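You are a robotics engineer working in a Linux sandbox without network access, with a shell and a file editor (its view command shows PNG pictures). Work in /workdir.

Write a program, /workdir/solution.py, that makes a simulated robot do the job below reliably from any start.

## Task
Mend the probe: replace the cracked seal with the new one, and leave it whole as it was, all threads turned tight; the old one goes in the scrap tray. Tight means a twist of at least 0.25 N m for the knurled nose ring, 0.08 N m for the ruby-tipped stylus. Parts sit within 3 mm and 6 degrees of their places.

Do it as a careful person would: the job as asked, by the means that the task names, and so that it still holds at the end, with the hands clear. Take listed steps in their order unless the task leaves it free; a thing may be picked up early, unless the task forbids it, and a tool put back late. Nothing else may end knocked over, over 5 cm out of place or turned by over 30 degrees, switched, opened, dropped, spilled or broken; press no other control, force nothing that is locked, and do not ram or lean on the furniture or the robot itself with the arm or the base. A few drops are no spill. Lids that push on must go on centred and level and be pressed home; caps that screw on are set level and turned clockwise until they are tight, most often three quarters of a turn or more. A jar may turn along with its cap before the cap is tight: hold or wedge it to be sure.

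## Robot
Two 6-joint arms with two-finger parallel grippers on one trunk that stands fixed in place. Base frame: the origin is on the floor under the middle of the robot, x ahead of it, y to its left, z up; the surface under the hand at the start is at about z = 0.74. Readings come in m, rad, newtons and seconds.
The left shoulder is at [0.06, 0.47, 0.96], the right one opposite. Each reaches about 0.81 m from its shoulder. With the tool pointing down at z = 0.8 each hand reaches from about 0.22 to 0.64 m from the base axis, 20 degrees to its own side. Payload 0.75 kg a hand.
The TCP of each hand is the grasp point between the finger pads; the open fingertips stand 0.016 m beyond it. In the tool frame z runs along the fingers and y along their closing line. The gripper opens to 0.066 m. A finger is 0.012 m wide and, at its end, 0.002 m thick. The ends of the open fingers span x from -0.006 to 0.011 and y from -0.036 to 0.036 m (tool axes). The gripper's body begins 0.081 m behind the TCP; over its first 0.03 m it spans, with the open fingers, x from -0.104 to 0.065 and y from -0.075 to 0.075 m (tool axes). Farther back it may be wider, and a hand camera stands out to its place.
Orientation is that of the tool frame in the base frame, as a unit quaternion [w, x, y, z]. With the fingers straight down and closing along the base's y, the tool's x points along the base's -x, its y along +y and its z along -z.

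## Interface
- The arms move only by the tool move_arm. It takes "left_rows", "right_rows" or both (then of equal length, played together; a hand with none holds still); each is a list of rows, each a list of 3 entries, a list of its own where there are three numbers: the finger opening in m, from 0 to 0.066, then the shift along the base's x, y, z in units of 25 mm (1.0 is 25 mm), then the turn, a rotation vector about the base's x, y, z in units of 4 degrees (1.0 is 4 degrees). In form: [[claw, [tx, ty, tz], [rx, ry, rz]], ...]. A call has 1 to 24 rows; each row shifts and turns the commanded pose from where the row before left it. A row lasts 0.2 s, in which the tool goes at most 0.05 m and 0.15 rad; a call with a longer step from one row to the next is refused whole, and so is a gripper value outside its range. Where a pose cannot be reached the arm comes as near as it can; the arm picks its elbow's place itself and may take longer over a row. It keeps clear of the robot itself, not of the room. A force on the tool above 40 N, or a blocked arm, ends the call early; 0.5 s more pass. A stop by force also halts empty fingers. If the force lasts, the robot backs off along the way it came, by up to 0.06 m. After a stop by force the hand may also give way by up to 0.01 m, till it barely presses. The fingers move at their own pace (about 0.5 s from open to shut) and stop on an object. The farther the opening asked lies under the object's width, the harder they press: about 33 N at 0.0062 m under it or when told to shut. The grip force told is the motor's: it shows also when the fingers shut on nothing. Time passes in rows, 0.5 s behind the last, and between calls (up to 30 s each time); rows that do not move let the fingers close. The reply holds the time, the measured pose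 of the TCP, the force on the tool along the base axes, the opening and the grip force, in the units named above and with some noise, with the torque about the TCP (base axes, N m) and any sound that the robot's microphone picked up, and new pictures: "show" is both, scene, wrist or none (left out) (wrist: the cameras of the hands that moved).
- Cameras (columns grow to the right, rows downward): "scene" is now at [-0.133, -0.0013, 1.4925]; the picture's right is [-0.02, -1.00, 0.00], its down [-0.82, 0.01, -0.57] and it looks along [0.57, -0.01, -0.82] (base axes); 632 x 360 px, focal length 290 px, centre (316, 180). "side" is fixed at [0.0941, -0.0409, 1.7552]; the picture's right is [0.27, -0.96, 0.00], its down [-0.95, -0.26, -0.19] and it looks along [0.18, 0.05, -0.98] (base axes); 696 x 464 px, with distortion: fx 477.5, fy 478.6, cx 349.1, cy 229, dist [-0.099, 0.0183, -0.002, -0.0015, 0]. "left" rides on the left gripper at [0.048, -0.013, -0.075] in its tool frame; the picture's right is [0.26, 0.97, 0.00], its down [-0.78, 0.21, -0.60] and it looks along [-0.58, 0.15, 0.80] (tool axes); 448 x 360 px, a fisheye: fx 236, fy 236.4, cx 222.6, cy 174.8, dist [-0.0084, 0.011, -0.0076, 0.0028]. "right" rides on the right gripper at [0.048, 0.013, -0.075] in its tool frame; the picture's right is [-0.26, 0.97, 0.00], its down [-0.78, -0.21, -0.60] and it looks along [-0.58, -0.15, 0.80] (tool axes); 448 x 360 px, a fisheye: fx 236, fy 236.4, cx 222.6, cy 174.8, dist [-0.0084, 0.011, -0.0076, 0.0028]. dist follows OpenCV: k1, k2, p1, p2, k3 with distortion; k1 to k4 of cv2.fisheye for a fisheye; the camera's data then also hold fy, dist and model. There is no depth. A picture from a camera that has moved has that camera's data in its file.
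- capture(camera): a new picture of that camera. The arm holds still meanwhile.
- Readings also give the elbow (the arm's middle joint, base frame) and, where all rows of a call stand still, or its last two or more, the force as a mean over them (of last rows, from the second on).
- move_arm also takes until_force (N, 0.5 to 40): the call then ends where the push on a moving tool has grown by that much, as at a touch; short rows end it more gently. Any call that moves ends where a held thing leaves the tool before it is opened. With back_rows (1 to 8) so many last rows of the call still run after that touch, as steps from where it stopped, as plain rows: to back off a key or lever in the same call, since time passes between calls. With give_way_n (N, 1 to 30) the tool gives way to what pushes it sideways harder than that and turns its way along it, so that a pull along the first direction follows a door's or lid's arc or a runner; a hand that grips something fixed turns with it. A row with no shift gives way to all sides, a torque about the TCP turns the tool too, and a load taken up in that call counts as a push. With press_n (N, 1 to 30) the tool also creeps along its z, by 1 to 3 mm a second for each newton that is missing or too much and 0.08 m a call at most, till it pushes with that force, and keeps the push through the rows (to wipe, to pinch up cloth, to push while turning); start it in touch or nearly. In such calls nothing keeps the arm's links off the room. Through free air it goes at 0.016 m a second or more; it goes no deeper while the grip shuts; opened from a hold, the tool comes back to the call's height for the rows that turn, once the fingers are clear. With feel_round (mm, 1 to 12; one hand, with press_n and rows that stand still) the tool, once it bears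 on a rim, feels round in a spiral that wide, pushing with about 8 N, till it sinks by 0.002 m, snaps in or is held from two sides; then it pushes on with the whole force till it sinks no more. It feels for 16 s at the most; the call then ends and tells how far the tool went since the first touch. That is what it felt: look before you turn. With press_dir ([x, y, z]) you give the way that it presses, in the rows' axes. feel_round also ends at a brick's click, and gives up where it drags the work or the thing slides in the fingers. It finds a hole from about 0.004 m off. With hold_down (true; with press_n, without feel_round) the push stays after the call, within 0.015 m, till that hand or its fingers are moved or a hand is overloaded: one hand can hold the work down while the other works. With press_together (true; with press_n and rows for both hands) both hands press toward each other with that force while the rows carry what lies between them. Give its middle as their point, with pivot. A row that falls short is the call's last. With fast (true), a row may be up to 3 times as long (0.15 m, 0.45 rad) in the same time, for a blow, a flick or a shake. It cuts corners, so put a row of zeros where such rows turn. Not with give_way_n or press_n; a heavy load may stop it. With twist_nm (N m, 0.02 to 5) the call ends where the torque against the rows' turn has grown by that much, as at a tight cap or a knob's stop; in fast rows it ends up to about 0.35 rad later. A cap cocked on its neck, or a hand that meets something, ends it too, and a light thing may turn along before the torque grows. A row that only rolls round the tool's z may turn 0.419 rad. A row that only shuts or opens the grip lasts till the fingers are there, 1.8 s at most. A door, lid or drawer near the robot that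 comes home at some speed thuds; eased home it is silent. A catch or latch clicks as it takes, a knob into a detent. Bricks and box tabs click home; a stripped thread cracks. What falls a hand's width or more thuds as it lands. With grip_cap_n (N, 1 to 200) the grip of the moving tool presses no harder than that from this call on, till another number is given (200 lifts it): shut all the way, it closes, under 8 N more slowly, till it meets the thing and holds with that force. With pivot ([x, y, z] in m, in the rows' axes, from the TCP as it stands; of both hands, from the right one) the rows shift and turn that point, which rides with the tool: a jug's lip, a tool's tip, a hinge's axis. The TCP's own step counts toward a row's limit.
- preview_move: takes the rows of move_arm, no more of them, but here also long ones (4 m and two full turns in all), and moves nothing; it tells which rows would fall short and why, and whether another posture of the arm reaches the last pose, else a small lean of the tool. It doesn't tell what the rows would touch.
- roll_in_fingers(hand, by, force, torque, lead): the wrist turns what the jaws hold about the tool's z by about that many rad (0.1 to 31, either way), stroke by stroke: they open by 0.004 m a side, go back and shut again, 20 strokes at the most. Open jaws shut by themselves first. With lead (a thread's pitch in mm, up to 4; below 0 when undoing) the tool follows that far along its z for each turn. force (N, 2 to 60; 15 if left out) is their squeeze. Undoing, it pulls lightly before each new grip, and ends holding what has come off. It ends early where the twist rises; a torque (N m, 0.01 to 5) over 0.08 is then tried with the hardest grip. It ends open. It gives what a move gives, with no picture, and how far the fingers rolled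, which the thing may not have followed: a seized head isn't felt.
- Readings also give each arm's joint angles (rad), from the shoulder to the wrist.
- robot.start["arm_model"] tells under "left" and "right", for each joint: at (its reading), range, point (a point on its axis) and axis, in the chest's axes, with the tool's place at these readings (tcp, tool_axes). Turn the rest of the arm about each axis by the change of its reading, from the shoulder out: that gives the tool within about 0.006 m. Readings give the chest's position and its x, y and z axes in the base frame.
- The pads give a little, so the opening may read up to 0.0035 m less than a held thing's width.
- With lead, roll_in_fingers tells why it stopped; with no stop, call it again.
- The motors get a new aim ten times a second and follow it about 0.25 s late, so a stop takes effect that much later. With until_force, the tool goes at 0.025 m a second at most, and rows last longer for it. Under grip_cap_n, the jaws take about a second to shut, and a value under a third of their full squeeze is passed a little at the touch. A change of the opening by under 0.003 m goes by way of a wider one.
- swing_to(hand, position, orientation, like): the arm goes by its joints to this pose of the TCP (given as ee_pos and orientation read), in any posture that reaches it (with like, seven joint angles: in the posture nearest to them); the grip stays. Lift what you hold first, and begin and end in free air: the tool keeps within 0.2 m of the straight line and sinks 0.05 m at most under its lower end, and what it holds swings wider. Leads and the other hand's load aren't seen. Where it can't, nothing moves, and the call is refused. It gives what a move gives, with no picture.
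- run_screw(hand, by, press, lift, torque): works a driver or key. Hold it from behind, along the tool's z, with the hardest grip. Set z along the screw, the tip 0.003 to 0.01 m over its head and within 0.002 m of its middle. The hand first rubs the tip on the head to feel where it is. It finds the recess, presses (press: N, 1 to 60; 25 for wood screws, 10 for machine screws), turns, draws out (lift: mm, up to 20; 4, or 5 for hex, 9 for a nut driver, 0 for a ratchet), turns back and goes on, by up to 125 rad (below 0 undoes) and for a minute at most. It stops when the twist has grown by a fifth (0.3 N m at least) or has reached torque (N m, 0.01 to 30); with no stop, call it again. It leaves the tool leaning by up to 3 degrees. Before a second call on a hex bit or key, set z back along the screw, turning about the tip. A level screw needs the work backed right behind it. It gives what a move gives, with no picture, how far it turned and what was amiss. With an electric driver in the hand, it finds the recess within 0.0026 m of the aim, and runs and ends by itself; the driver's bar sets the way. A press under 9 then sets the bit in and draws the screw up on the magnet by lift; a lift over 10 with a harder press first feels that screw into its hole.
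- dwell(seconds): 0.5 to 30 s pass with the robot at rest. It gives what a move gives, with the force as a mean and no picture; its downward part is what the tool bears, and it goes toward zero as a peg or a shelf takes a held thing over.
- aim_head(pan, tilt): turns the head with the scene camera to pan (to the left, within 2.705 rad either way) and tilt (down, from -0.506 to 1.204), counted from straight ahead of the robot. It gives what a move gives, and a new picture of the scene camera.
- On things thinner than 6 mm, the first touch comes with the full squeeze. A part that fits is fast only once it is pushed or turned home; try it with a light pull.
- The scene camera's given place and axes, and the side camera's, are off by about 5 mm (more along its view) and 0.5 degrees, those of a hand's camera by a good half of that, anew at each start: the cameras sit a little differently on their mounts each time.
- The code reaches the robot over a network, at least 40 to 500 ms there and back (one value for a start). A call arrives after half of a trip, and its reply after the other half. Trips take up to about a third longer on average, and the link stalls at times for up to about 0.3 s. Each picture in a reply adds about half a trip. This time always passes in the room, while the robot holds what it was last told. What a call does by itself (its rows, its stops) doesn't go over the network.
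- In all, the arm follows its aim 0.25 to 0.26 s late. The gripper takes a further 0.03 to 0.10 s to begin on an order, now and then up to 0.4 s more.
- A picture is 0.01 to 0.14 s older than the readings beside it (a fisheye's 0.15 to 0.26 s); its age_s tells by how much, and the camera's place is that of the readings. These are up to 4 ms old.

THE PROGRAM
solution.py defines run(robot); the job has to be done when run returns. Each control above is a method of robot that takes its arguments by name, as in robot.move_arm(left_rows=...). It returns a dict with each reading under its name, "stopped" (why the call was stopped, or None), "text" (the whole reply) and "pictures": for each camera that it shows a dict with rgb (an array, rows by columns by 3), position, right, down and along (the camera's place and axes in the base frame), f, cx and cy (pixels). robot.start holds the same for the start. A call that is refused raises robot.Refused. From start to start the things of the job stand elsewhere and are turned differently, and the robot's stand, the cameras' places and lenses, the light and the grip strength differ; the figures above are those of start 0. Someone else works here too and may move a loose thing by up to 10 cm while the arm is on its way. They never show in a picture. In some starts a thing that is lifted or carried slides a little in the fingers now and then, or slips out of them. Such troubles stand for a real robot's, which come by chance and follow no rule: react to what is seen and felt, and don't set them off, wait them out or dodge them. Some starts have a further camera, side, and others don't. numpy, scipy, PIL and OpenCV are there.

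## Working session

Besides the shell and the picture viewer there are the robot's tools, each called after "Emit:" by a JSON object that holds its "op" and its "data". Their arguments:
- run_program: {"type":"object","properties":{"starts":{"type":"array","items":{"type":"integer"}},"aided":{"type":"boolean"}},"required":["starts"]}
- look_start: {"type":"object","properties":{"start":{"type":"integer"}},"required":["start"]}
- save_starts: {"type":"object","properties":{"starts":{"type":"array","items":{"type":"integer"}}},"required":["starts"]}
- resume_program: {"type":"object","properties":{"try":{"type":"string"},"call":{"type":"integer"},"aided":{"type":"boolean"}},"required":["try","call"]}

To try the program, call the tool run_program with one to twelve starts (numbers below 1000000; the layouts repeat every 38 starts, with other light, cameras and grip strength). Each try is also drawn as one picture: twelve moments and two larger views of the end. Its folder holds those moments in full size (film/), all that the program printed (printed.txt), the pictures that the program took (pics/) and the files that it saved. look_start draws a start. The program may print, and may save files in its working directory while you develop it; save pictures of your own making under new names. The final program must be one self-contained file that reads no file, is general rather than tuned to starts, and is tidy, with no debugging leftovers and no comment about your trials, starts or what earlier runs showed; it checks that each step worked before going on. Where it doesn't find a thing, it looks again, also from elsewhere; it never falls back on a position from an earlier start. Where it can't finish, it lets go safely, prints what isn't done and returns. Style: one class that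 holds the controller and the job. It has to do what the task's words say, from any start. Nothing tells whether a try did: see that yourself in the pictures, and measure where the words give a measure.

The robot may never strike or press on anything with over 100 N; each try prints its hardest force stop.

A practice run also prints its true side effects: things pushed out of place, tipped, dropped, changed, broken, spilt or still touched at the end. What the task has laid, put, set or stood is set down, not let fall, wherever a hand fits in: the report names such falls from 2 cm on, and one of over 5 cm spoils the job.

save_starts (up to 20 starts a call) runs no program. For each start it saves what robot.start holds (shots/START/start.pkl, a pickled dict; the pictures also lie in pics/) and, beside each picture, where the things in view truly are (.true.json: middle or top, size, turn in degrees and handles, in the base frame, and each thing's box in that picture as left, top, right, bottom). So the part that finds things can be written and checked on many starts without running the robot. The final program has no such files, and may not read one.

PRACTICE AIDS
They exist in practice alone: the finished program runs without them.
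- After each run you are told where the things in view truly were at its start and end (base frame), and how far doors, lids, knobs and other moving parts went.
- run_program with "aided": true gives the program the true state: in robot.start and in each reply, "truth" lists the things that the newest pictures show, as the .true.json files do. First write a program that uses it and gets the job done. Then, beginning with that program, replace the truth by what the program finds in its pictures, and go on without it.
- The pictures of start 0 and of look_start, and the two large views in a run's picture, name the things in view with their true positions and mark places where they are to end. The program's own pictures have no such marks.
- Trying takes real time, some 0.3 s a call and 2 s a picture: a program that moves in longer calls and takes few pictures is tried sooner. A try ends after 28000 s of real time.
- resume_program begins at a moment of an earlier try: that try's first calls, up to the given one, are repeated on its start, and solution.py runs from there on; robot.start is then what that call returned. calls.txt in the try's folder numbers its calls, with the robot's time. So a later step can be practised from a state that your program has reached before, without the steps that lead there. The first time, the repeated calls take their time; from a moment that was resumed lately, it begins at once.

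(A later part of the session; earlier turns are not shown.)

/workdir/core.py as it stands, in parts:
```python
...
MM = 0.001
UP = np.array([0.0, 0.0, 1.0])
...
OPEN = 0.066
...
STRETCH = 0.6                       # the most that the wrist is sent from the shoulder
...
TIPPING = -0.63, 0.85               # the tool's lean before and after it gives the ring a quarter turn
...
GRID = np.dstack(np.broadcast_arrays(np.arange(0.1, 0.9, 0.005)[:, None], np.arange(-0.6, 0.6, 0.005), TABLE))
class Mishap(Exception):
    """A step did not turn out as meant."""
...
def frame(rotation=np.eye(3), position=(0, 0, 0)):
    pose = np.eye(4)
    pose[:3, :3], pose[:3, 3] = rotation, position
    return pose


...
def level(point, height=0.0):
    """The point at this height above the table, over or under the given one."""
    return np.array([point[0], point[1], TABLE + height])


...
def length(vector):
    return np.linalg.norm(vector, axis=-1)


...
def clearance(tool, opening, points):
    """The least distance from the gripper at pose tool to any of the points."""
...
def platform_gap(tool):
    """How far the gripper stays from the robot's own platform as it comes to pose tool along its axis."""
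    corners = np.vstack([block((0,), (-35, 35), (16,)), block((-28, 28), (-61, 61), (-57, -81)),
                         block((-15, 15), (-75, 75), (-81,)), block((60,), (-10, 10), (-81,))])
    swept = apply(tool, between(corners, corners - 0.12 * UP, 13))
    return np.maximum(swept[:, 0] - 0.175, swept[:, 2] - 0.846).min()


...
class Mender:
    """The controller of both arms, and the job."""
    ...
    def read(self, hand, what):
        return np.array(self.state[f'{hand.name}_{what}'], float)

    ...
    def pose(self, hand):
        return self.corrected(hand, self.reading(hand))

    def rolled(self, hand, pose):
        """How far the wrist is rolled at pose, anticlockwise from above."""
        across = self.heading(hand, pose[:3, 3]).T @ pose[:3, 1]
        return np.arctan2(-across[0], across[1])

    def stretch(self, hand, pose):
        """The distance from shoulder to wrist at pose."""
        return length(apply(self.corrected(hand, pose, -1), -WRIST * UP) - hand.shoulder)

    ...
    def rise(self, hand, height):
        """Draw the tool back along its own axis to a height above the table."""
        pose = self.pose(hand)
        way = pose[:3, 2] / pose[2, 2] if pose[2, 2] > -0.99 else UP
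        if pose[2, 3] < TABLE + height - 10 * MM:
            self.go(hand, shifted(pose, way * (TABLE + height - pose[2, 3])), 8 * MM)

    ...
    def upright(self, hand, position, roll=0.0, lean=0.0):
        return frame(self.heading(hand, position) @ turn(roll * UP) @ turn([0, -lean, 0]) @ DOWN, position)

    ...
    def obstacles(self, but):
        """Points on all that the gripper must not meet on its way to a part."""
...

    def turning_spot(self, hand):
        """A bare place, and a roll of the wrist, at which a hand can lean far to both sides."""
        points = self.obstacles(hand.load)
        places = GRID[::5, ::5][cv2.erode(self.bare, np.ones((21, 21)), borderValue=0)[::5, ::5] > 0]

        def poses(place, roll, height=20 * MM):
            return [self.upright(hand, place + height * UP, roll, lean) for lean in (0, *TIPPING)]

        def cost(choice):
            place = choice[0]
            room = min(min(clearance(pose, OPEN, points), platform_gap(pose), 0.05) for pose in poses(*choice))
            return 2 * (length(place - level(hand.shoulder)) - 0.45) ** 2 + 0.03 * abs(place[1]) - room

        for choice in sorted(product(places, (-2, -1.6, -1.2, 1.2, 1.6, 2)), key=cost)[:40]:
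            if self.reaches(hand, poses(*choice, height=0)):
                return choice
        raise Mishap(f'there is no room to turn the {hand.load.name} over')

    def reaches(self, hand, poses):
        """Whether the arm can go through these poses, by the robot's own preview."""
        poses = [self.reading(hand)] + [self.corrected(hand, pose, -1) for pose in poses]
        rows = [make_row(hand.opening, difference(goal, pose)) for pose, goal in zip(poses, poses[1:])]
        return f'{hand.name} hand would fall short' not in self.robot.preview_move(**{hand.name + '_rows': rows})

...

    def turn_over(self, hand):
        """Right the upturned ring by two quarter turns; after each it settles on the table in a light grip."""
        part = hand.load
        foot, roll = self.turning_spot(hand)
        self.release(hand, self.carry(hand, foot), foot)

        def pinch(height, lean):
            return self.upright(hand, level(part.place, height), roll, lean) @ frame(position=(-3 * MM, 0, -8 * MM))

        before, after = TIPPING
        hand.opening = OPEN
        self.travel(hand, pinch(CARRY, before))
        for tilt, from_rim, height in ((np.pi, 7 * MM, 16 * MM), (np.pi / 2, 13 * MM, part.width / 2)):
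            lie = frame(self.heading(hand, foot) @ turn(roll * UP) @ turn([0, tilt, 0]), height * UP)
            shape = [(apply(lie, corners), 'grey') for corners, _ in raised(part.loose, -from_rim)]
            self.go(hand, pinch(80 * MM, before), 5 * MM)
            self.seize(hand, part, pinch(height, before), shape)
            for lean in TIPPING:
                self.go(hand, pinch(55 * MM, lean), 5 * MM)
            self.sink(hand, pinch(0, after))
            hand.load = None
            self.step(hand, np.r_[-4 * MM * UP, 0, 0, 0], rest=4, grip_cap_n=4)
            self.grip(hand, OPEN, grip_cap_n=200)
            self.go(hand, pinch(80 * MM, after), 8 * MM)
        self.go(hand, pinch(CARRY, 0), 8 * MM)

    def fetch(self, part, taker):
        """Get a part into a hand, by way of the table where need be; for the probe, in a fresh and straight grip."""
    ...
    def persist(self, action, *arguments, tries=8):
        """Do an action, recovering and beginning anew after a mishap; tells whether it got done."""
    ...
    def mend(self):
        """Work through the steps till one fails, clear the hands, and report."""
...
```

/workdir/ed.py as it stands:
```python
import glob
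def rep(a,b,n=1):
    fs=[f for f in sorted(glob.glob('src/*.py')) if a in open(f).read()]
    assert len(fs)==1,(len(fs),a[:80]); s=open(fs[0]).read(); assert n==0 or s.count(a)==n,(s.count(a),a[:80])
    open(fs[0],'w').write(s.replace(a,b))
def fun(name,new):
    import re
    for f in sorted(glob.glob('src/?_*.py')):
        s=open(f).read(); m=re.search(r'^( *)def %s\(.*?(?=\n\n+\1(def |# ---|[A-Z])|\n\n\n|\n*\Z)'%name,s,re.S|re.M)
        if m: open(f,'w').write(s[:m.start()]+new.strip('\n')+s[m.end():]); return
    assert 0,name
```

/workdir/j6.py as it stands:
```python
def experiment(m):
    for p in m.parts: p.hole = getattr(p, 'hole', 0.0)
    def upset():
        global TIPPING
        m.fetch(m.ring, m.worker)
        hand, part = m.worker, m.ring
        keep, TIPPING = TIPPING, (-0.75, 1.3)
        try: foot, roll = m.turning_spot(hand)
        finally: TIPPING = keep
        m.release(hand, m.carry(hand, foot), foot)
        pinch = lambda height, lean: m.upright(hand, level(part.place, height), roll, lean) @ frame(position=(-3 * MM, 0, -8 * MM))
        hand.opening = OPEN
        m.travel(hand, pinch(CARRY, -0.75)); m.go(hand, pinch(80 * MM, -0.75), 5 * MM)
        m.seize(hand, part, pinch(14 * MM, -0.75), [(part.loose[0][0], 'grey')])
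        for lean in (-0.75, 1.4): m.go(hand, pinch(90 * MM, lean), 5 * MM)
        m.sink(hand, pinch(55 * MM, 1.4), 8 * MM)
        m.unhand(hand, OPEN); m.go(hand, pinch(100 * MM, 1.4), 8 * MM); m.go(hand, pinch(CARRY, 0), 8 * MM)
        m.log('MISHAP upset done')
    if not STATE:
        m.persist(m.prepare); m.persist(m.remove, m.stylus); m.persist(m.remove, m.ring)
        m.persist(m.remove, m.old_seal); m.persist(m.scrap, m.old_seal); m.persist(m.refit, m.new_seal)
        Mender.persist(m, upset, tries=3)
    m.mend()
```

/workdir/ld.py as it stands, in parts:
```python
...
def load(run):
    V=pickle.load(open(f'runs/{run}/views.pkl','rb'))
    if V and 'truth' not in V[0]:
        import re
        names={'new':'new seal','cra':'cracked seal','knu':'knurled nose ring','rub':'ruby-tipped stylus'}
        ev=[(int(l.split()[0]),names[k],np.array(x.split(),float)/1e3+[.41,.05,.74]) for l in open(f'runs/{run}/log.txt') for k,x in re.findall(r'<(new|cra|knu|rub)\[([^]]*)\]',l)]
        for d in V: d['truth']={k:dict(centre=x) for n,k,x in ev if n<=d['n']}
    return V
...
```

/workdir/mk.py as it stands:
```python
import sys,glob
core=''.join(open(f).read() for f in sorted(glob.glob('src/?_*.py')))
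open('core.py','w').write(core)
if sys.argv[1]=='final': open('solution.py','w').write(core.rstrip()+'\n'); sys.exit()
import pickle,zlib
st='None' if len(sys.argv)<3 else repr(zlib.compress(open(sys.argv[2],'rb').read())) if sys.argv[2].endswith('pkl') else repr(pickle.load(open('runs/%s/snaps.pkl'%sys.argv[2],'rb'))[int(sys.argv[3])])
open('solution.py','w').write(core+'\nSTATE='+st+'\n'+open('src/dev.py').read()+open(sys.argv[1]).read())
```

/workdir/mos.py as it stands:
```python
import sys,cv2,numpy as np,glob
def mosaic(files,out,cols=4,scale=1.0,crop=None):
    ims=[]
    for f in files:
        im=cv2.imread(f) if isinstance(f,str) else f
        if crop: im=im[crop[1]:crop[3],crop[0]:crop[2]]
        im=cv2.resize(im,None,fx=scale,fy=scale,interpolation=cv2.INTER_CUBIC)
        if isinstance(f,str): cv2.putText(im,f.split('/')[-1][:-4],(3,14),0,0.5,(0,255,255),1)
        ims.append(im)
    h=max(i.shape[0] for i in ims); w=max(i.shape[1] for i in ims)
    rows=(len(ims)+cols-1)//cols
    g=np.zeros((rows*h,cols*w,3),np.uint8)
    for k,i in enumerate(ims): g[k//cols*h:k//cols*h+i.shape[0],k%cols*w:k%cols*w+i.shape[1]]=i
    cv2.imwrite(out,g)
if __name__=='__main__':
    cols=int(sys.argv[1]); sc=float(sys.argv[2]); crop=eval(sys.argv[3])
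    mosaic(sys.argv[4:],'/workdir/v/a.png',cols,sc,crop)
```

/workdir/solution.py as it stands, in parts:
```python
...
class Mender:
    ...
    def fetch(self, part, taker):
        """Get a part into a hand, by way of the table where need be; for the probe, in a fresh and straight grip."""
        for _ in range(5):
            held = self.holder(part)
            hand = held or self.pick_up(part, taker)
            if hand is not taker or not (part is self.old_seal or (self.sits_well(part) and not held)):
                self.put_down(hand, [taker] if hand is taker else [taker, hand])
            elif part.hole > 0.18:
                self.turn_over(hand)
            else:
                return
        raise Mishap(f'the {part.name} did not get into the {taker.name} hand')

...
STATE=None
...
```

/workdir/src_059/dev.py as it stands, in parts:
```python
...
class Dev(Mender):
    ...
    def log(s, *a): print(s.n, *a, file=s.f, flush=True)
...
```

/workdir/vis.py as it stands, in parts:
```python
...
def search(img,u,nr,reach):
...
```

```bash
cd /workdir && python3 - <<'E'
from ed import *
fun('turning_spot','''
    def turning_spot(self, hand):
        """A bare place, and a roll of the wrist, at which a hand can lean far to both sides."""
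        points, choices = self.obstacles(hand.load), []
        places = GRID[::5, ::5][cv2.erode(self.bare, np.ones((21, 21)), borderValue=0)[::5, ::5] > 0]
        for place, roll in product(places, (-2, -1.6, -1.2, 1.2, 1.6, 2)):
            poses = [self.upright(hand, place + 15 * MM * UP, roll, lean) @ frame(position=-back * UP)
                     for lean, back in ((0, 0), (TIPPING[0], 70 * MM), (TIPPING[0], 0), (TIPPING[1], 0))]
            room = min(min(clearance(pose, OPEN, points), platform_gap(pose), 50 * MM) for pose in poses)
            cost = 2 * (length(place - level(hand.shoulder)) - 0.45) ** 2 + 0.03 * abs(place[1]) - room
            if room > 10 * MM:
                choices.append((cost, place, roll, poses))
        for _, place, roll, poses in sorted(choices, key=lambda choice: choice[0])[:100]:
            if self.reaches(hand, poses):
                return place, roll
        raise Mishap(f'there is no room to turn the {hand.load.name} over')
''')
rep('''        """Draw the tool back along its own axis to a height above the table."""''','''        """Draw the tool back to a height above the table: along its own axis, unless it leans far."""''')
rep("if pose[2, 2] > -0.99 else UP","if -0.99 < pose[2, 2] < -0.72 else UP")
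import re
s=open('src/d_job.py').read()
m=re.search(r'    def turn_over\(.*?(?=\n\n    def fetch)',s,re.S).group(0)
m=m.replace('def turn_over','def upturn').replace("((np.pi, 7 * MM, 16 * MM), (np.pi / 2, 13 * MM, part.width / 2))","((0, 12 * MM, 12 * MM), (-np.pi / 2, 8 * MM, part.width / 2))")
import textwrap
open('j7.py','w').write(textwrap.dedent(m)+'''
def experiment(m):
    def upset():
        m.fetch(m.ring, m.worker)
        upturn(m, m.worker)
        m.log('MISHAP upset done')
    if not STATE:
        m.persist(m.prepare); m.persist(m.remove, m.stylus); m.persist(m.remove, m.ring)
        m.persist(m.remove, m.old_seal); m.persist(m.scrap, m.old_seal); m.persist(m.refit, m.new_seal)
        Mender.persist(m, upset, tries=3)
    m.mend()
''')
E
python3 mk.py j7.py && python3 - <<'E'
import pickle,zlib,time,numpy as np,core
from core import *
for r,c in (('060_start1207',276),('060_start1191',280),('060_start1195',243),('060_start1170',266),('060_start1189',266),('059_start1190',328)):
    m=Mender.__new__(Mender); m.__dict__.update(pickle.loads(zlib.decompress(pickle.load(open(f'runs/{r}/snaps.pkl','rb'))[c])))
    h=m.worker; h.load=m.ring; L=[]
    m.reaches=lambda hand,poses:L.append((np.round(poses[0][:2,3],2).tolist(),round(m.rolled(hand,poses[0]),1)))
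    t=time.time()
    try:m.turning_spot(h)
    except Mishap: pass
    print(r,round(time.time()-t,1),len(L),L[:8])
E
```

```text
060_start1207 2.5 100 [([0.35, 0.05], np.float64(-2.0)), ([0.33, 0.05], np.float64(-2.0)), ([0.33, 0.03], np.float64(-1.6)), ([0.38, 0.05], np.float64(-2.0)), ([0.3, 0.05], np.float64(-2.0)), ([0.3, 0.03], np.float64(-2.0)), ([0.4, 0.05], np.float64(-2.0)), ([0.4, 0.05], np.float64(1.2))]
060_start1191 2.4 100 [([0.33, 0.53], np.float64(-2.0)), ([0.33, 0.53], np.float64(1.2)), ([0.35, 0.53], np.float64(-2.0)), ([0.35, 0.4], np.float64(2.0)), ([0.35, 0.53], np.float64(1.2)), ([0.33, 0.5], np.float64(-2.0)), ([0.33, 0.43], np.float64(2.0)), ([0.35, 0.43], np.float64(2.0))]
060_start1195 2.3 100 [([0.55, 0.05], np.float64(-1.2)), ([0.58, 0.08], np.float64(1.2)), ([0.55, 0.03], np.float64(-1.2)), ([0.58, 0.05], np.float64(-1.2)), ([0.6, 0.08], np.float64(1.2)), ([0.58, 0.03], np.float64(-1.2)), ([0.6, 0.08], np.float64(-2.0)), ([0.63, 0.08], np.float64(1.2))]
060_start1170 2.5 100 [([0.33, 0.03], np.float64(-2.0)), ([0.38, 0.05], np.float64(1.2)), ([0.33, 0.0], np.float64(-1.2)), ([0.33, 0.0], np.float64(-1.6)), ([0.3, 0.4], np.float64(2.0)), ([0.3, 0.43], np.float64(2.0)), ([0.3, 0.43], np.float64(-1.2)), ([0.3, 0.53], np.float64(-2.0))]
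060_start1189 3.4 100 [([0.43, 0.35], np.float64(-2.0)), ([0.43, 0.38], np.float64(-2.0)), ([0.4, 0.33], np.float64(-2.0)), ([0.43, 0.35], np.float64(1.2)), ([0.38, 0.3], np.float64(-1.6)), ([0.43, 0.38], np.float64(1.2)), ([0.4, 0.35], np.float64(-2.0)), ([0.4, 0.35], np.float64(1.2))]
059_start1190 3.3 100 [([0.5, -0.37], np.float64(-1.6)), ([0.5, -0.4], np.float64(-1.6)), ([0.5, -0.4], np.float64(1.6)), ([0.48, -0.37], np.float64(-2.0)), ([0.53, -0.4], np.float64(-1.2)), ([0.53, -0.4], np.float64(2.0)), ([0.5, -0.42], np.float64(-1.6)), ([0.5, -0.42], np.float64(-1.2))]<stdin>:4: DeprecationWarning: Pickle, copy, and deepcopy support will be removed from itertools in Python 3.14.
```

Emit:
{"op": "run_program", "data": {"starts": [1207,1191,1195,1170,1184,1194], "aided": true}}

```text
start 1207: the program ran to its end; ended at 842 s after 670 calls; force stops 0; side effects: none; picture: runs/061_start1207/film.png
truly, at the start (base frame, m): new seal middle [0.359, 0.275, 0.745], turned 35.0 degrees; knurled nose ring middle [0.325, 0.184, 0.837], turned -45.0 degrees; ruby-tipped stylus middle [0.325, 0.184, 0.876], turned -45.0 degrees; scrap top [0.438, -0.105, 0.744], turned -15.0 degrees; scrap tray middle [0.438, -0.105, 0.754], turned -15.0 degrees; leaflet middle [0.494, 0.365, 0.873], turned -41.0 degrees
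truly, at the end (base frame, m): new seal middle [0.325, 0.184, 0.839], turned 138.0 degrees; knurled nose ring middle [0.325, 0.184, 0.837], turned 86.0 degrees; ruby-tipped stylus middle [0.325, 0.184, 0.876], turned 20.0 degrees; cracked seal middle [0.438, -0.106, 0.749], turned -13.0 degrees; scrap top [0.438, -0.105, 0.744], turned -15.0 degrees; leaflet middle [0.494, 0.365, 0.873], turned -41.0 degrees
The probe is mended.

start 1191: the program ran to its end; ended at 869 s after 621 calls; force stops 0; side effects: none; picture: runs/061_start1191/film.png
truly, at the start (base frame, m): new seal middle [0.373, 0.234, 0.745], turned 57.0 degrees; knurled nose ring middle [0.325, 0.184, 0.837], turned -45.0 degrees; ruby-tipped stylus middle [0.325, 0.184, 0.876], turned -45.0 degrees; scrap top [0.494, -0.025, 0.744], turned -40.0 degrees; scrap tray middle [0.494, -0.025, 0.754], turned -40.0 degrees; leaflet middle [0.602, 0.313, 0.873], turned -58.0 degrees
truly, at the end (base frame, m): new seal middle [0.325, 0.184, 0.839], turned 27.0 degrees; knurled nose ring middle [0.33, 0.537, 0.764], turned -10.0 degrees; ruby-tipped stylus middle [0.389, 0.08, 0.765], turned -100.0 degrees; cracked seal middle [0.494, -0.025, 0.749], turned -74.0 degrees; scrap top [0.493, -0.026, 0.744], turned -40.0 degrees
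truly, parts that move: brown carton left bottom flap turns from 90 (shut) to 0 (open) degrees: 0 at the start, 0 to 0 on the way, 0 at the end; brown carton front bottom flap turns from 90 (shut) to 0 (open) degrees: 0 at the start, 0 to 0 on the way, 0 at the end; brown carton left wall turns from 90 (shut) to 0 (open) degrees: 2 at the start, 2 to 2 on the way, 2 at the end
332 Mishap: the nose ring went out of sight.
362 Mishap: the nose ring went out of sight.
389 Mishap: the nose ring went out of sight.
416 Mishap: the nose ring went out of sight.
445 Mishap: the nose ring went out of sight.
476 Mishap: the nose ring went out of sight.
506 Mishap: the nose ring went out of sight.
537 Mishap: the nose ring went out of sight.
559 Mishap: the nose ring went out of sight.
588 Mishap: the nose ring went out of sight.
619 Mishap: the nose ring went out of sight.
Not done: screw the nose ring tight; screw the stylus tight.

start 1195: the program ran to its end; ended at 628 s after 776 calls; force stops 0; side effects: none; picture: runs/061_start1195/film.png
truly, at the start (base frame, m): new seal middle [0.395, 0.308, 0.745], turned 141.0 degrees; knurled nose ring middle [0.361, 0.219, 0.837], turned -45.0 degrees; ruby-tipped stylus middle [0.361, 0.219, 0.876], turned -45.0 degrees; scrap top [0.395, 0.0, 0.744], turned -42.0 degrees; scrap tray middle [0.395, 0.0, 0.754], turned -42.0 degrees; leaflet middle [0.518, 0.401, 0.873], turned -40.0 degrees
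truly, at the end (base frame, m): new seal middle [0.36, 0.219, 0.839], turned 149.0 degrees; knurled nose ring middle [0.361, 0.219, 0.837], turned 97.0 degrees; ruby-tipped stylus middle [0.361, 0.219, 0.876], turned 24.0 degrees; cracked seal middle [0.395, -0.002, 0.749], turned -137.0 degrees; scrap top [0.395, 0.0, 0.744], turned -42.0 degrees; leaflet middle [0.518, 0.401, 0.873], turned -40.0 degrees
354 Mishap: there is no room to turn the nose ring over.
481 Mishap: there is no room to turn the nose ring over.
606 Mishap: there is no room to turn the nose ring over.
The probe is mended.

start 1170: the program ran to its end; ended at 756 s after 629 calls; force stops 0; side effects: none; picture: runs/061_start1170/film.png
truly, at the start (base frame, m): new seal middle [0.234, 0.014, 0.745], turned 4.0 degrees; knurled nose ring middle [0.325, 0.184, 0.837], turned -45.0 degrees; ruby-tipped stylus middle [0.325, 0.184, 0.876], turned -45.0 degrees; scrap top [0.444, -0.073, 0.744], turned -46.0 degrees; scrap tray middle [0.444, -0.073, 0.754], turned -46.0 degrees; leaflet middle [0.541, 0.364, 0.873], turned -59.0 degrees
truly, at the end (base frame, m): new seal middle [0.325, 0.184, 0.839], turned 108.0 degrees; knurled nose ring middle [0.325, 0.184, 0.837], turned 22.0 degrees; ruby-tipped stylus middle [0.325, 0.184, 0.876], turned 49.0 degrees; cracked seal middle [0.444, -0.073, 0.749], turned -74.0 degrees; scrap top [0.444, -0.074, 0.744], turned -47.0 degrees; leaflet middle [0.541, 0.364, 0.873], turned -59.0 degrees
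301 Mishap: the nose ring slipped.
334 Mishap: the nose ring is not where it was.
353 Mishap: the nose ring slipped.
354 Mishap: the nose ring slipped.
The probe is mended.

start 1184: the program ran to its end; ended at 852 s after 630 calls; force stops 0; side effects: none; picture: runs/061_start1184/film.png
truly, at the start (base frame, m): new seal middle [0.273, 0.03, 0.745], turned -141.0 degrees; knurled nose ring middle [0.396, 0.184, 0.837], turned -45.0 degrees; ruby-tipped stylus middle [0.396, 0.184, 0.876], turned -45.0 degrees; scrap top [0.508, -0.084, 0.744], turned -81.0 degrees; leaflet middle [0.58, 0.312, 0.873], turned -39.0 degrees; scrap tray middle [0.508, -0.084, 0.754], turned -81.0 degrees
truly, at the end (base frame, m): new seal middle [0.396, 0.184, 0.839], turned -116.0 degrees; knurled nose ring middle [0.396, 0.184, 0.837], turned 118.0 degrees; ruby-tipped stylus middle [0.396, 0.184, 0.876], turned 55.0 degrees; cracked seal middle [0.508, -0.084, 0.749], turned -126.0 degrees; scrap top [0.508, -0.082, 0.744], turned -81.0 degrees; leaflet middle [0.58, 0.312, 0.873], turned -39.0 degrees
389 Mishap: the nose ring is not where it was.
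The probe is mended.

start 1194: the program ran to its end; ended at 703 s after 544 calls; force stops 0; side effects: none; picture: runs/061_start1194/film.png
truly, at the start (base frame, m): new seal middle [0.299, 0.023, 0.745], turned -149.0 degrees; knurled nose ring middle [0.46, -0.1, 0.837], turned -90.0 degrees; ruby-tipped stylus middle [0.46, -0.1, 0.876], turned -90.0 degrees; scrap top [0.315, -0.261, 0.744], turned -88.0 degrees; scrap tray middle [0.315, -0.261, 0.754], turned -88.0 degrees
truly, at the end (base frame, m): new seal middle [0.46, -0.1, 0.839], turned -171.0 degrees; knurled nose ring middle [0.46, -0.1, 0.837], turned 55.0 degrees; ruby-tipped stylus middle [0.46, -0.1, 0.876], turned 3.0 degrees; cracked seal middle [0.317, -0.257, 0.749], turned -132.0 degrees; scrap top [0.315, -0.26, 0.744], turned -88.0 degrees; scrap tray middle [0.315, -0.26, 0.754], turned -88.0 degrees
The probe is mended.
```

```bash
cd /workdir && for s in 1207 1191 1170 1184 1194; do echo "== $s"; ./ev 061_start$s 200 700 | cut -c1-700; done; ./l 061_start1191 322 333 170; ./l 061_start1191 352 363 170; cat vw.py | head -30
```

```text
== 1207
271 h0.11;309 h0.22;312 <knu[39 -173 72] y-57 t84>;343 h-0.04;347 <knu[45 -179 66] y-57 t173>;380 <knu[45 -188 12] y-57 t180>;382 MISHAP upset done;399 h0.44;402 >> turn_over left;436 h0.34;444 <knu[33 -173 66] y-57 t96>;469 h-0.01;474 <knu[54 -183 75] y-62 t7>;525 h0.09;527 >> set_on nose ring;
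== 1191
285 h0.08;312 h0.24;315 <knu[7 348 52] y-7 t81>;323 <knu[5 353 24] y-10 t90>;332 MISHAP the went out of sight;362 MISHAP the went out of sight;389 MISHAP the went out of sight;416 MISHAP the went out of sight;445 MISHAP the went out of sight;476 MISHAP the went out of sight;506 MISHAP the went out of sight;537 MISHAP the went out of sight;559 MISHAP the went out of sight;588 MISHAP the went out of sight;619 MISHAP the went out of sight;
== 1170
264 h0.01;294 h0.03;301 MISHAP the slipped;314 h0.07;329 h0.06;334 MISHAP the is not where it was;349 h0.00;351 <knu[-7 -105 48] y-48 t25>;353 <knu[81 -92 12] y-118 t180>;353 MISHAP the slipped;354 MISHAP the slipped;371 h0.34;374 >> turn_over left;407 h0.36;411 <knu[55 -146 71] y-67 t98>;448 h-0.00;452 <knu[62 -154 72] y-118 t5>;478 h0.07;480 >> set_on nose ring;
== 1184
268 h0.02;304 h0.15;308 <knu[-77 311 64] y-17 t90>;331 h0.01;335 <knu[-67 286 60] y-48 t180>;351 MISHAP upset done;364 h0.50;367 >> turn_over left;384 h0.38;389 MISHAP the is not where it was;404 h0.47;406 >> turn_over left;434 h0.33;437 <knu[-126 184 61] y1 t91>;459 h-0.01;462 <knu[-137 200 59] y3 t4>;491 h0.05;494 >> set_on nose ring;
== 1194
223 h0.01;255 h0.16;258 <knu[11 -374 59] y-148 t88>;280 h-0.07;283 <knu[-6 -365 54] y-178 t178>;297 MISHAP upset done;315 h0.41;317 >> turn_over right;340 h0.38;343 <knu[6 -370 59] y-150 t92>;363 h-0.04;366 <knu[-8 -367 58] y-122 t3>;395 h0.03;397 >> set_on nose ring;
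322 l p[9. 346.3 39.5] [-8.3 -42.3] q-2.75 48.2 F[-6 -2 10] T-0.03 
323 l {cap: 4} p[9. 346. 34.2] [-8.1 -42.3] q-2.76 48.8/5N F[-4 -3 8] T0.04 <knu[5 353 24] y-10 t90>
324 l {cap: 200} p[8.3 346.4 32.5] [-8.3 -42.2] q-2.76 65.7 F[-3 -2 3] T-0.04 
325 l p[10.5 347.8 84.7] [-8.2 -42.3] q-2.69 65.7 F[5 3 -4] T0.03 
326 l p[9.7 336.5 93.9] [7.8 33.3] q-0.83 65.7 F[1 1 3] T-0.08 
327 l p[6.6 336.1 85.1] [6.7 33.5] q-0.83 65.7 F[0 1 4] T-0.01 
327 >> seize left nose ring
328 PART nose ring h0.12 [0.6 353.6 0.] 0.62/71 0.04/72 0.61/70 .. 0.62/71
329 l p[-4.7 319.4 65.2] [6.9 32.9] q-0.70 65.7 F[1 0 3] T0.01 
330 PART nose ring h-0.12 [1.8 351.2 6.9] 0.00/34 0.10/80 0.00/19 .. 0.54/85
331 l p[-3.1 333.7 51.] [6.1 33.] q-0.67 65.7 F[-1 -1 4] T0. 
332 PART False nose ring h-0.12 [1.8 351.2 6.9] 0.00/33 0.10/91 0.05/19 .. 0.44/91
332 MISHAP the nose ring went out of sight
332 >> recover
333 l p[-17.2 251.2 166.4] [6.5 33.4] q-0.91 65.7 F[0 1 -5] T0. 
333 >> pick_up nose ring left
333 >> find nose ring
352 l p[10.2 327.5 168.3] [-0.7 0.1] q-0.02 65.7 F[-6 -1 -1] T0.08 
353 l p[11.3 327.8 167.7] [-0.7 0.1] q-0.02 65.7 F[-7 -2 0] T0.09 
354 PART False nose ring h-0.12 [1.8 351.2 6.9] 0.23/52 0.38/13 0.13/53 .. 0.62/8
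355 l p[-92.3 325.7 173.3] [1. -0.2] q-0.01 65.7 F[4 1 2] T-0.11 
356 l p[-93.5 326.1 173.2] [1. -0.1] q-0.01 65.7 F[6 2 0] T-0.12 
357 PART False nose ring h-0.12 [1.8 351.2 6.9] 0.30/43 0.36/11 0.34/44 .. 0.62/8
358 l p[13.6 217. 167.9] [-0.2 -0.] q-0.02 65.7 F[-6 1 0] T0.15 
359 l p[14.4 217. 167.9] [-0.2 -0.] q-0.02 65.7 F[-5 0 -1] T0.14 
360 PART nose ring h-0.07 [3.9 345.2 15.5] 0.59/46 0.08/13 0.62/48 .. 0.67/49
361 l p[2.4 342.2 173.2] [-0.4 0.3] q0.00 65.7 F[1 1 -3] T-0.1 
361 >> seize left nose ring
362 PART False nose ring h-0.07 [3.9 345.2 15.5] 0.20/51 0.08/13 0.30/54 .. 0.62/8
362 MISHAP the nose ring went out of sight
362 >> recover
362 >> pick_up nose ring left
362 >> find nose ring
363 l p[-19.5 340.2 170.2] [-0.1 -0.2] q-0.03 65.7 F[6 1 0] T0.04 
import sys,pickle,numpy as np,cv2
from mos import mosaic
def show(run,ns=None,cols=4,scale=1.0,crop=None,out='v/a.png'):
    V=pickle.load(open(f'runs/{run}/views.pkl','rb')); ims=[]
    for v in V:
        if ns and v['n'] not in ns: continue
        im=v['rgb'][...,::-1].copy()
        if crop: im=im[crop[1]:crop[3],crop[0]:crop[2]]
        im=cv2.resize(im,None,fx=scale,fy=scale,interpolation=cv2.INTER_CUBIC)
        cv2.putText(im,'%d%s'%(v['n'],v['hand'][0]),(3,14),0,0.5,(0,255,255),1); ims.append(im)
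    mosaic(ims,out,cols)
if __name__=='__main__':
    a=sys.argv
    show(a[1],eval(a[2]) if len(a)>2 else None,int(a[3]) if len(a)>3 else 4,float(a[4]) if len(a)>4 else 1,eval(a[5]) if len(a)>5 else None)
```

```bash
cd /workdir && python3 - <<'E'
from ed import *
rep("            if room > 10 * MM:\n","            if room > 10 * MM and max(self.stretch(hand, pose) for pose in poses) < STRETCH:\n")
E
python3 mk.py j7.py && cat > ts.py <<'E'
import pickle,zlib,time,numpy as np,core,glob,re,warnings
warnings.simplefilter('ignore')
from core import *
for r in ['runs/061_start1195']+sorted(glob.glob('runs/04[3-6]_start*')):
    log=open(r+'/log.txt',errors='ignore').read()
    c=int(re.search(r'(\d+) >> set_on nose',log).group(1))
    m=Mender.__new__(Mender); m.__dict__.update(pickle.loads(zlib.decompress(pickle.load(open(f'{r}/snaps.pkl','rb'))[c])))
    h=m.worker; h.load=m.ring; L=[]
    m.reaches=lambda hand,poses:L.append((np.round(poses[0][:2,3],2).tolist(),round(float(m.rolled(hand,poses[0])),1)))
    try:m.turning_spot(h)
    except Mishap: pass
    if len(L)<100 or '061' in r: print(r,len(L),L[:5])
    if '061' in r: cv2.imwrite('v/a.png',cv2.resize(m.bare[::-1,::-1]*255,None,fx=2,fy=2))
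E
python3 ts.py
```

```text
runs/061_start1195 0 []
runs/043_start1153 64 [([0.33, 0.53], -2.0), ([0.35, 0.53], -2.0), ([0.33, 0.53], 1.2), ([0.33, 0.5], -2.0), ([0.35, 0.53], 1.2)]
runs/043_start1157 0 []
runs/043_start1159 66 [([0.5, 0.35], -1.2), ([0.5, 0.35], 1.2), ([0.5, 0.35], 1.6), ([0.5, 0.35], 2.0), ([0.48, 0.35], -2.0)]
runs/044_start1169 0 []
runs/044_start1170 21 [([0.38, 0.05], 1.2), ([0.33, 0.0], -1.6), ([0.33, 0.4], 2.0), ([0.3, 0.4], 2.0), ([0.3, 0.43], 2.0)]
runs/045_start1179 47 [([0.33, 0.3], 2.0), ([0.35, 0.3], 2.0), ([0.33, 0.3], -1.2), ([0.33, 0.33], 2.0), ([0.33, 0.33], -1.2)]Traceback (most recent call last):
  File "/workdir/ts.py", line 6, in <module>
    c=int(re.search(r'(\d+) >> set_on nose',log).group(1))
          ^^^^^^^^^^^^^^^^^^^^^^^^^^^^^^^^^^^^^^^^^^^^
AttributeError: 'NoneType' object has no attribute 'group'
```

```bash
cd /workdir && python3 - <<'E'
from ed import *
rep("for pose in poses) < STRETCH:\n","for pose in poses) < STRETCH + 20 * MM:\n")
rep("np.ones((21, 21)), borderValue=0","np.ones((13, 13)), borderValue=0")
s=open('ts.py').read().replace("    c=int(re.search","    if 'set_on nose' not in log: continue\n    c=int(re.search")
open('ts.py','w').write(s)
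E
python3 mk.py j7.py; python3 ts.py
```

```text
runs/061_start1195 0 []
runs/043_start1153 74 [([0.33, 0.53], -2.0), ([0.33, 0.55], -2.0), ([0.35, 0.53], -2.0), ([0.35, 0.55], -2.0), ([0.33, 0.53], 1.2)]
runs/043_start1157 0 []
runs/044_start1169 0 []
runs/044_start1170 27 [([0.3, 0.03], -2.0), ([0.38, 0.05], 1.2), ([0.33, 0.0], -1.2), ([0.33, 0.0], -1.6), ([0.33, 0.4], 2.0)]
runs/045_start1179 63 [([0.33, 0.28], 2.0), ([0.33, 0.3], 2.0), ([0.35, 0.28], 2.0), ([0.33, 0.28], -1.2), ([0.35, 0.3], 2.0)]
runs/045_start1184 24 [([0.33, -0.02], -1.6), ([0.35, -0.02], -1.6), ([0.48, 0.08], -1.6), ([0.3, 0.55], -2.0), ([0.3, 0.53], -2.0)]
runs/046_start1191 82 [([0.43, 0.1], -1.6), ([0.33, 0.55], -2.0), ([0.33, 0.53], -2.0), ([0.33, 0.53], 1.2), ([0.35, 0.53], -2.0)]
runs/046_start1195 0 []
```

View /workdir/v/a.png

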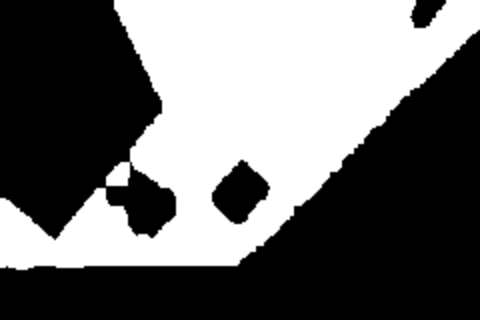

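```bash
cd /workdir && cat up1.py | head -40; python3 - <<'E'
import glob,re
U=[];D=[]
for r in sorted(glob.glob('runs/05[2-9]_*')+glob.glob('runs/06*_*')):
    try: L=open(r+'/log.txt',errors='ignore').read().split('\n')
    except: continue
    h=None
    for l in L:
        m=re.search(r'SIGHT_PART True nose ring h(-?[\d.]+)',l)
        if m: h=float(m.group(1))
        if '>> set_on nose' in l and h is not None: U.append(h)
        if '>> turn_over' in l and h is not None: D.append(h)
print(sorted(U)); print(sorted(D))
E
```

```text
import pickle,glob,json,cv2,re,sys,numpy as np
from multiprocessing import Pool
from core import *
cv2.setNumThreads(1)
def best(view,table,extra=()):
    masks=colours(view,table)
    guesses=[inverse(view.pose)@frame(position=p) for p in list(spots(view,masks,'black',.048,.015)[:3])+list(extra)]
    guesses+=[slide_onto(view,LOOSE_RING,g,24) for g in guesses]
    fits=[fit_part(view,LOOSE_RING,masks['black'],g,[0.01,0.01,0.005,0.005,0.005,0]) for g in guesses]
    if not fits: return
    seen,share=max(fits,key=lambda f:f[1])
    if share<0.45: return
    tint=np.log((view.rgb+4)/(table+4)); 
    def at(r,z): 
        t=np.median(pixel_values(tint,project(view,apply(seen,lathe(*[(q,z) for q in r],sides=12)))),0); return np.array([t[0]-t[2],t[1]])
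    ang=np.degrees(np.arccos(-unit(seen[:3,3])@seen[:3,2]))
    return np.r_[ang,length(seen[:3,3])*1e3,at((1,2),-3.5),at((9,11),-3.5)]
def up(r):
    L=open(r+'/log.txt').read(); ns={int(n) for n in re.findall(r'(\d+) SIGHT_PART True nose ring',L)}; out=[]
    for v in pickle.load(open(r+'/views.pkl','rb')):
        if v['n'] in ns and not v['load']:
            view=make_view(dict(rgb=v['rgb'],right=v['pose'][:3,0],down=v['pose'][:3,1],along=v['pose'][:3,2],position=v['pose'][:3,3],f=v['focal'][0],fy=v['focal'][1],cx=v['centre'][0],cy=v['centre'][1],model='fisheye',dist=v['lens'][:-1][::-1]))
            view.hidden=np.unpackbits(v['hidden'])[:view.hidden.size].reshape(view.hidden.shape)>0
            b=best(view,v['table'],[level(v['truth']['knurled nose ring']['centre'])])
            if b is not None: out.append(b)
    return out
if __name__=='__main__':
    np.set_printoptions(precision=2,suppress=True,linewidth=160)
    with Pool(4) as P: U=np.array(sum(P.map(up,sorted(glob.glob('runs/04[3-6]*'))),[]))
    pickle.dump(U,open('up1.pkl','wb'))
    for a,b in ((0,20),(20,30),(30,36),(36,42),(42,90)):
        m=(U[:,0]>=a)&(U[:,0]<b)
        if m.any(): print(a,b,m.sum(),'hue',np.percentile(U[m,2],[0,50,99,100]),'hue-rim',np.percentile(U[m,2]-U[m,4],[0,50,100]),'light-rim',np.percentile(U[m,3]-U[m,5],[0,50,100]))
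    table=None
    for n in (311,313,317,319,342,346,349,351,354,362,404,408,411,413,415,418):
        f='runs/055_start480917/pics/%d_right'%n; j=json.load(open(f+'.json')); j['rgb']=cv2.imread(f+'.png')[...,::-1]
        view=make_view(j); table=np.median(view.rgb[40:140,200:260].reshape(-1,3),0) if table is None else table
        print(n,best(view,table))
[-0.06, -0.02, 0.0, 0.0, 0.01, 0.02, 0.02, 0.03, 0.05, 0.05, 0.05, 0.06, 0.06, 0.07, 0.08, 0.08, 0.09, 0.09, 0.09]
[0.34, 0.34, 0.36, 0.38, 0.38, 0.38, 0.4, 0.41, 0.41, 0.41, 0.42, 0.43, 0.44, 0.47, 0.5, 0.5, 0.51, 0.53, 0.54]
```

```bash
cd /workdir && python3 - <<'E'
from ed import *
rep("part.hole > 0.18","part.hole > 0.22")
E
python3 mk.py final && awk 'length>120' solution.py; python3 -m pyflakes solution.py 2>&1 | head; python3 -c "import solution"; grep -n "truth\|open(\|pickle\|print(" solution.py; grep -c . solution.py; grep -n "^class " solution.py; cp solution.py final_062.py; cp -r src src_062; md5sum solution.py
```

```text
python3.13: No module named pyflakes
1226:                print(f'Mishap: {mishap}.')
1265:        print(f'Not done: {"; ".join(undone)}.' if undone else 'The probe is mended.')
1074
36:class Mishap(Exception):
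450:class Mender:
89a26e1dfac4aaa916142397767b1ea6  solution.py
```

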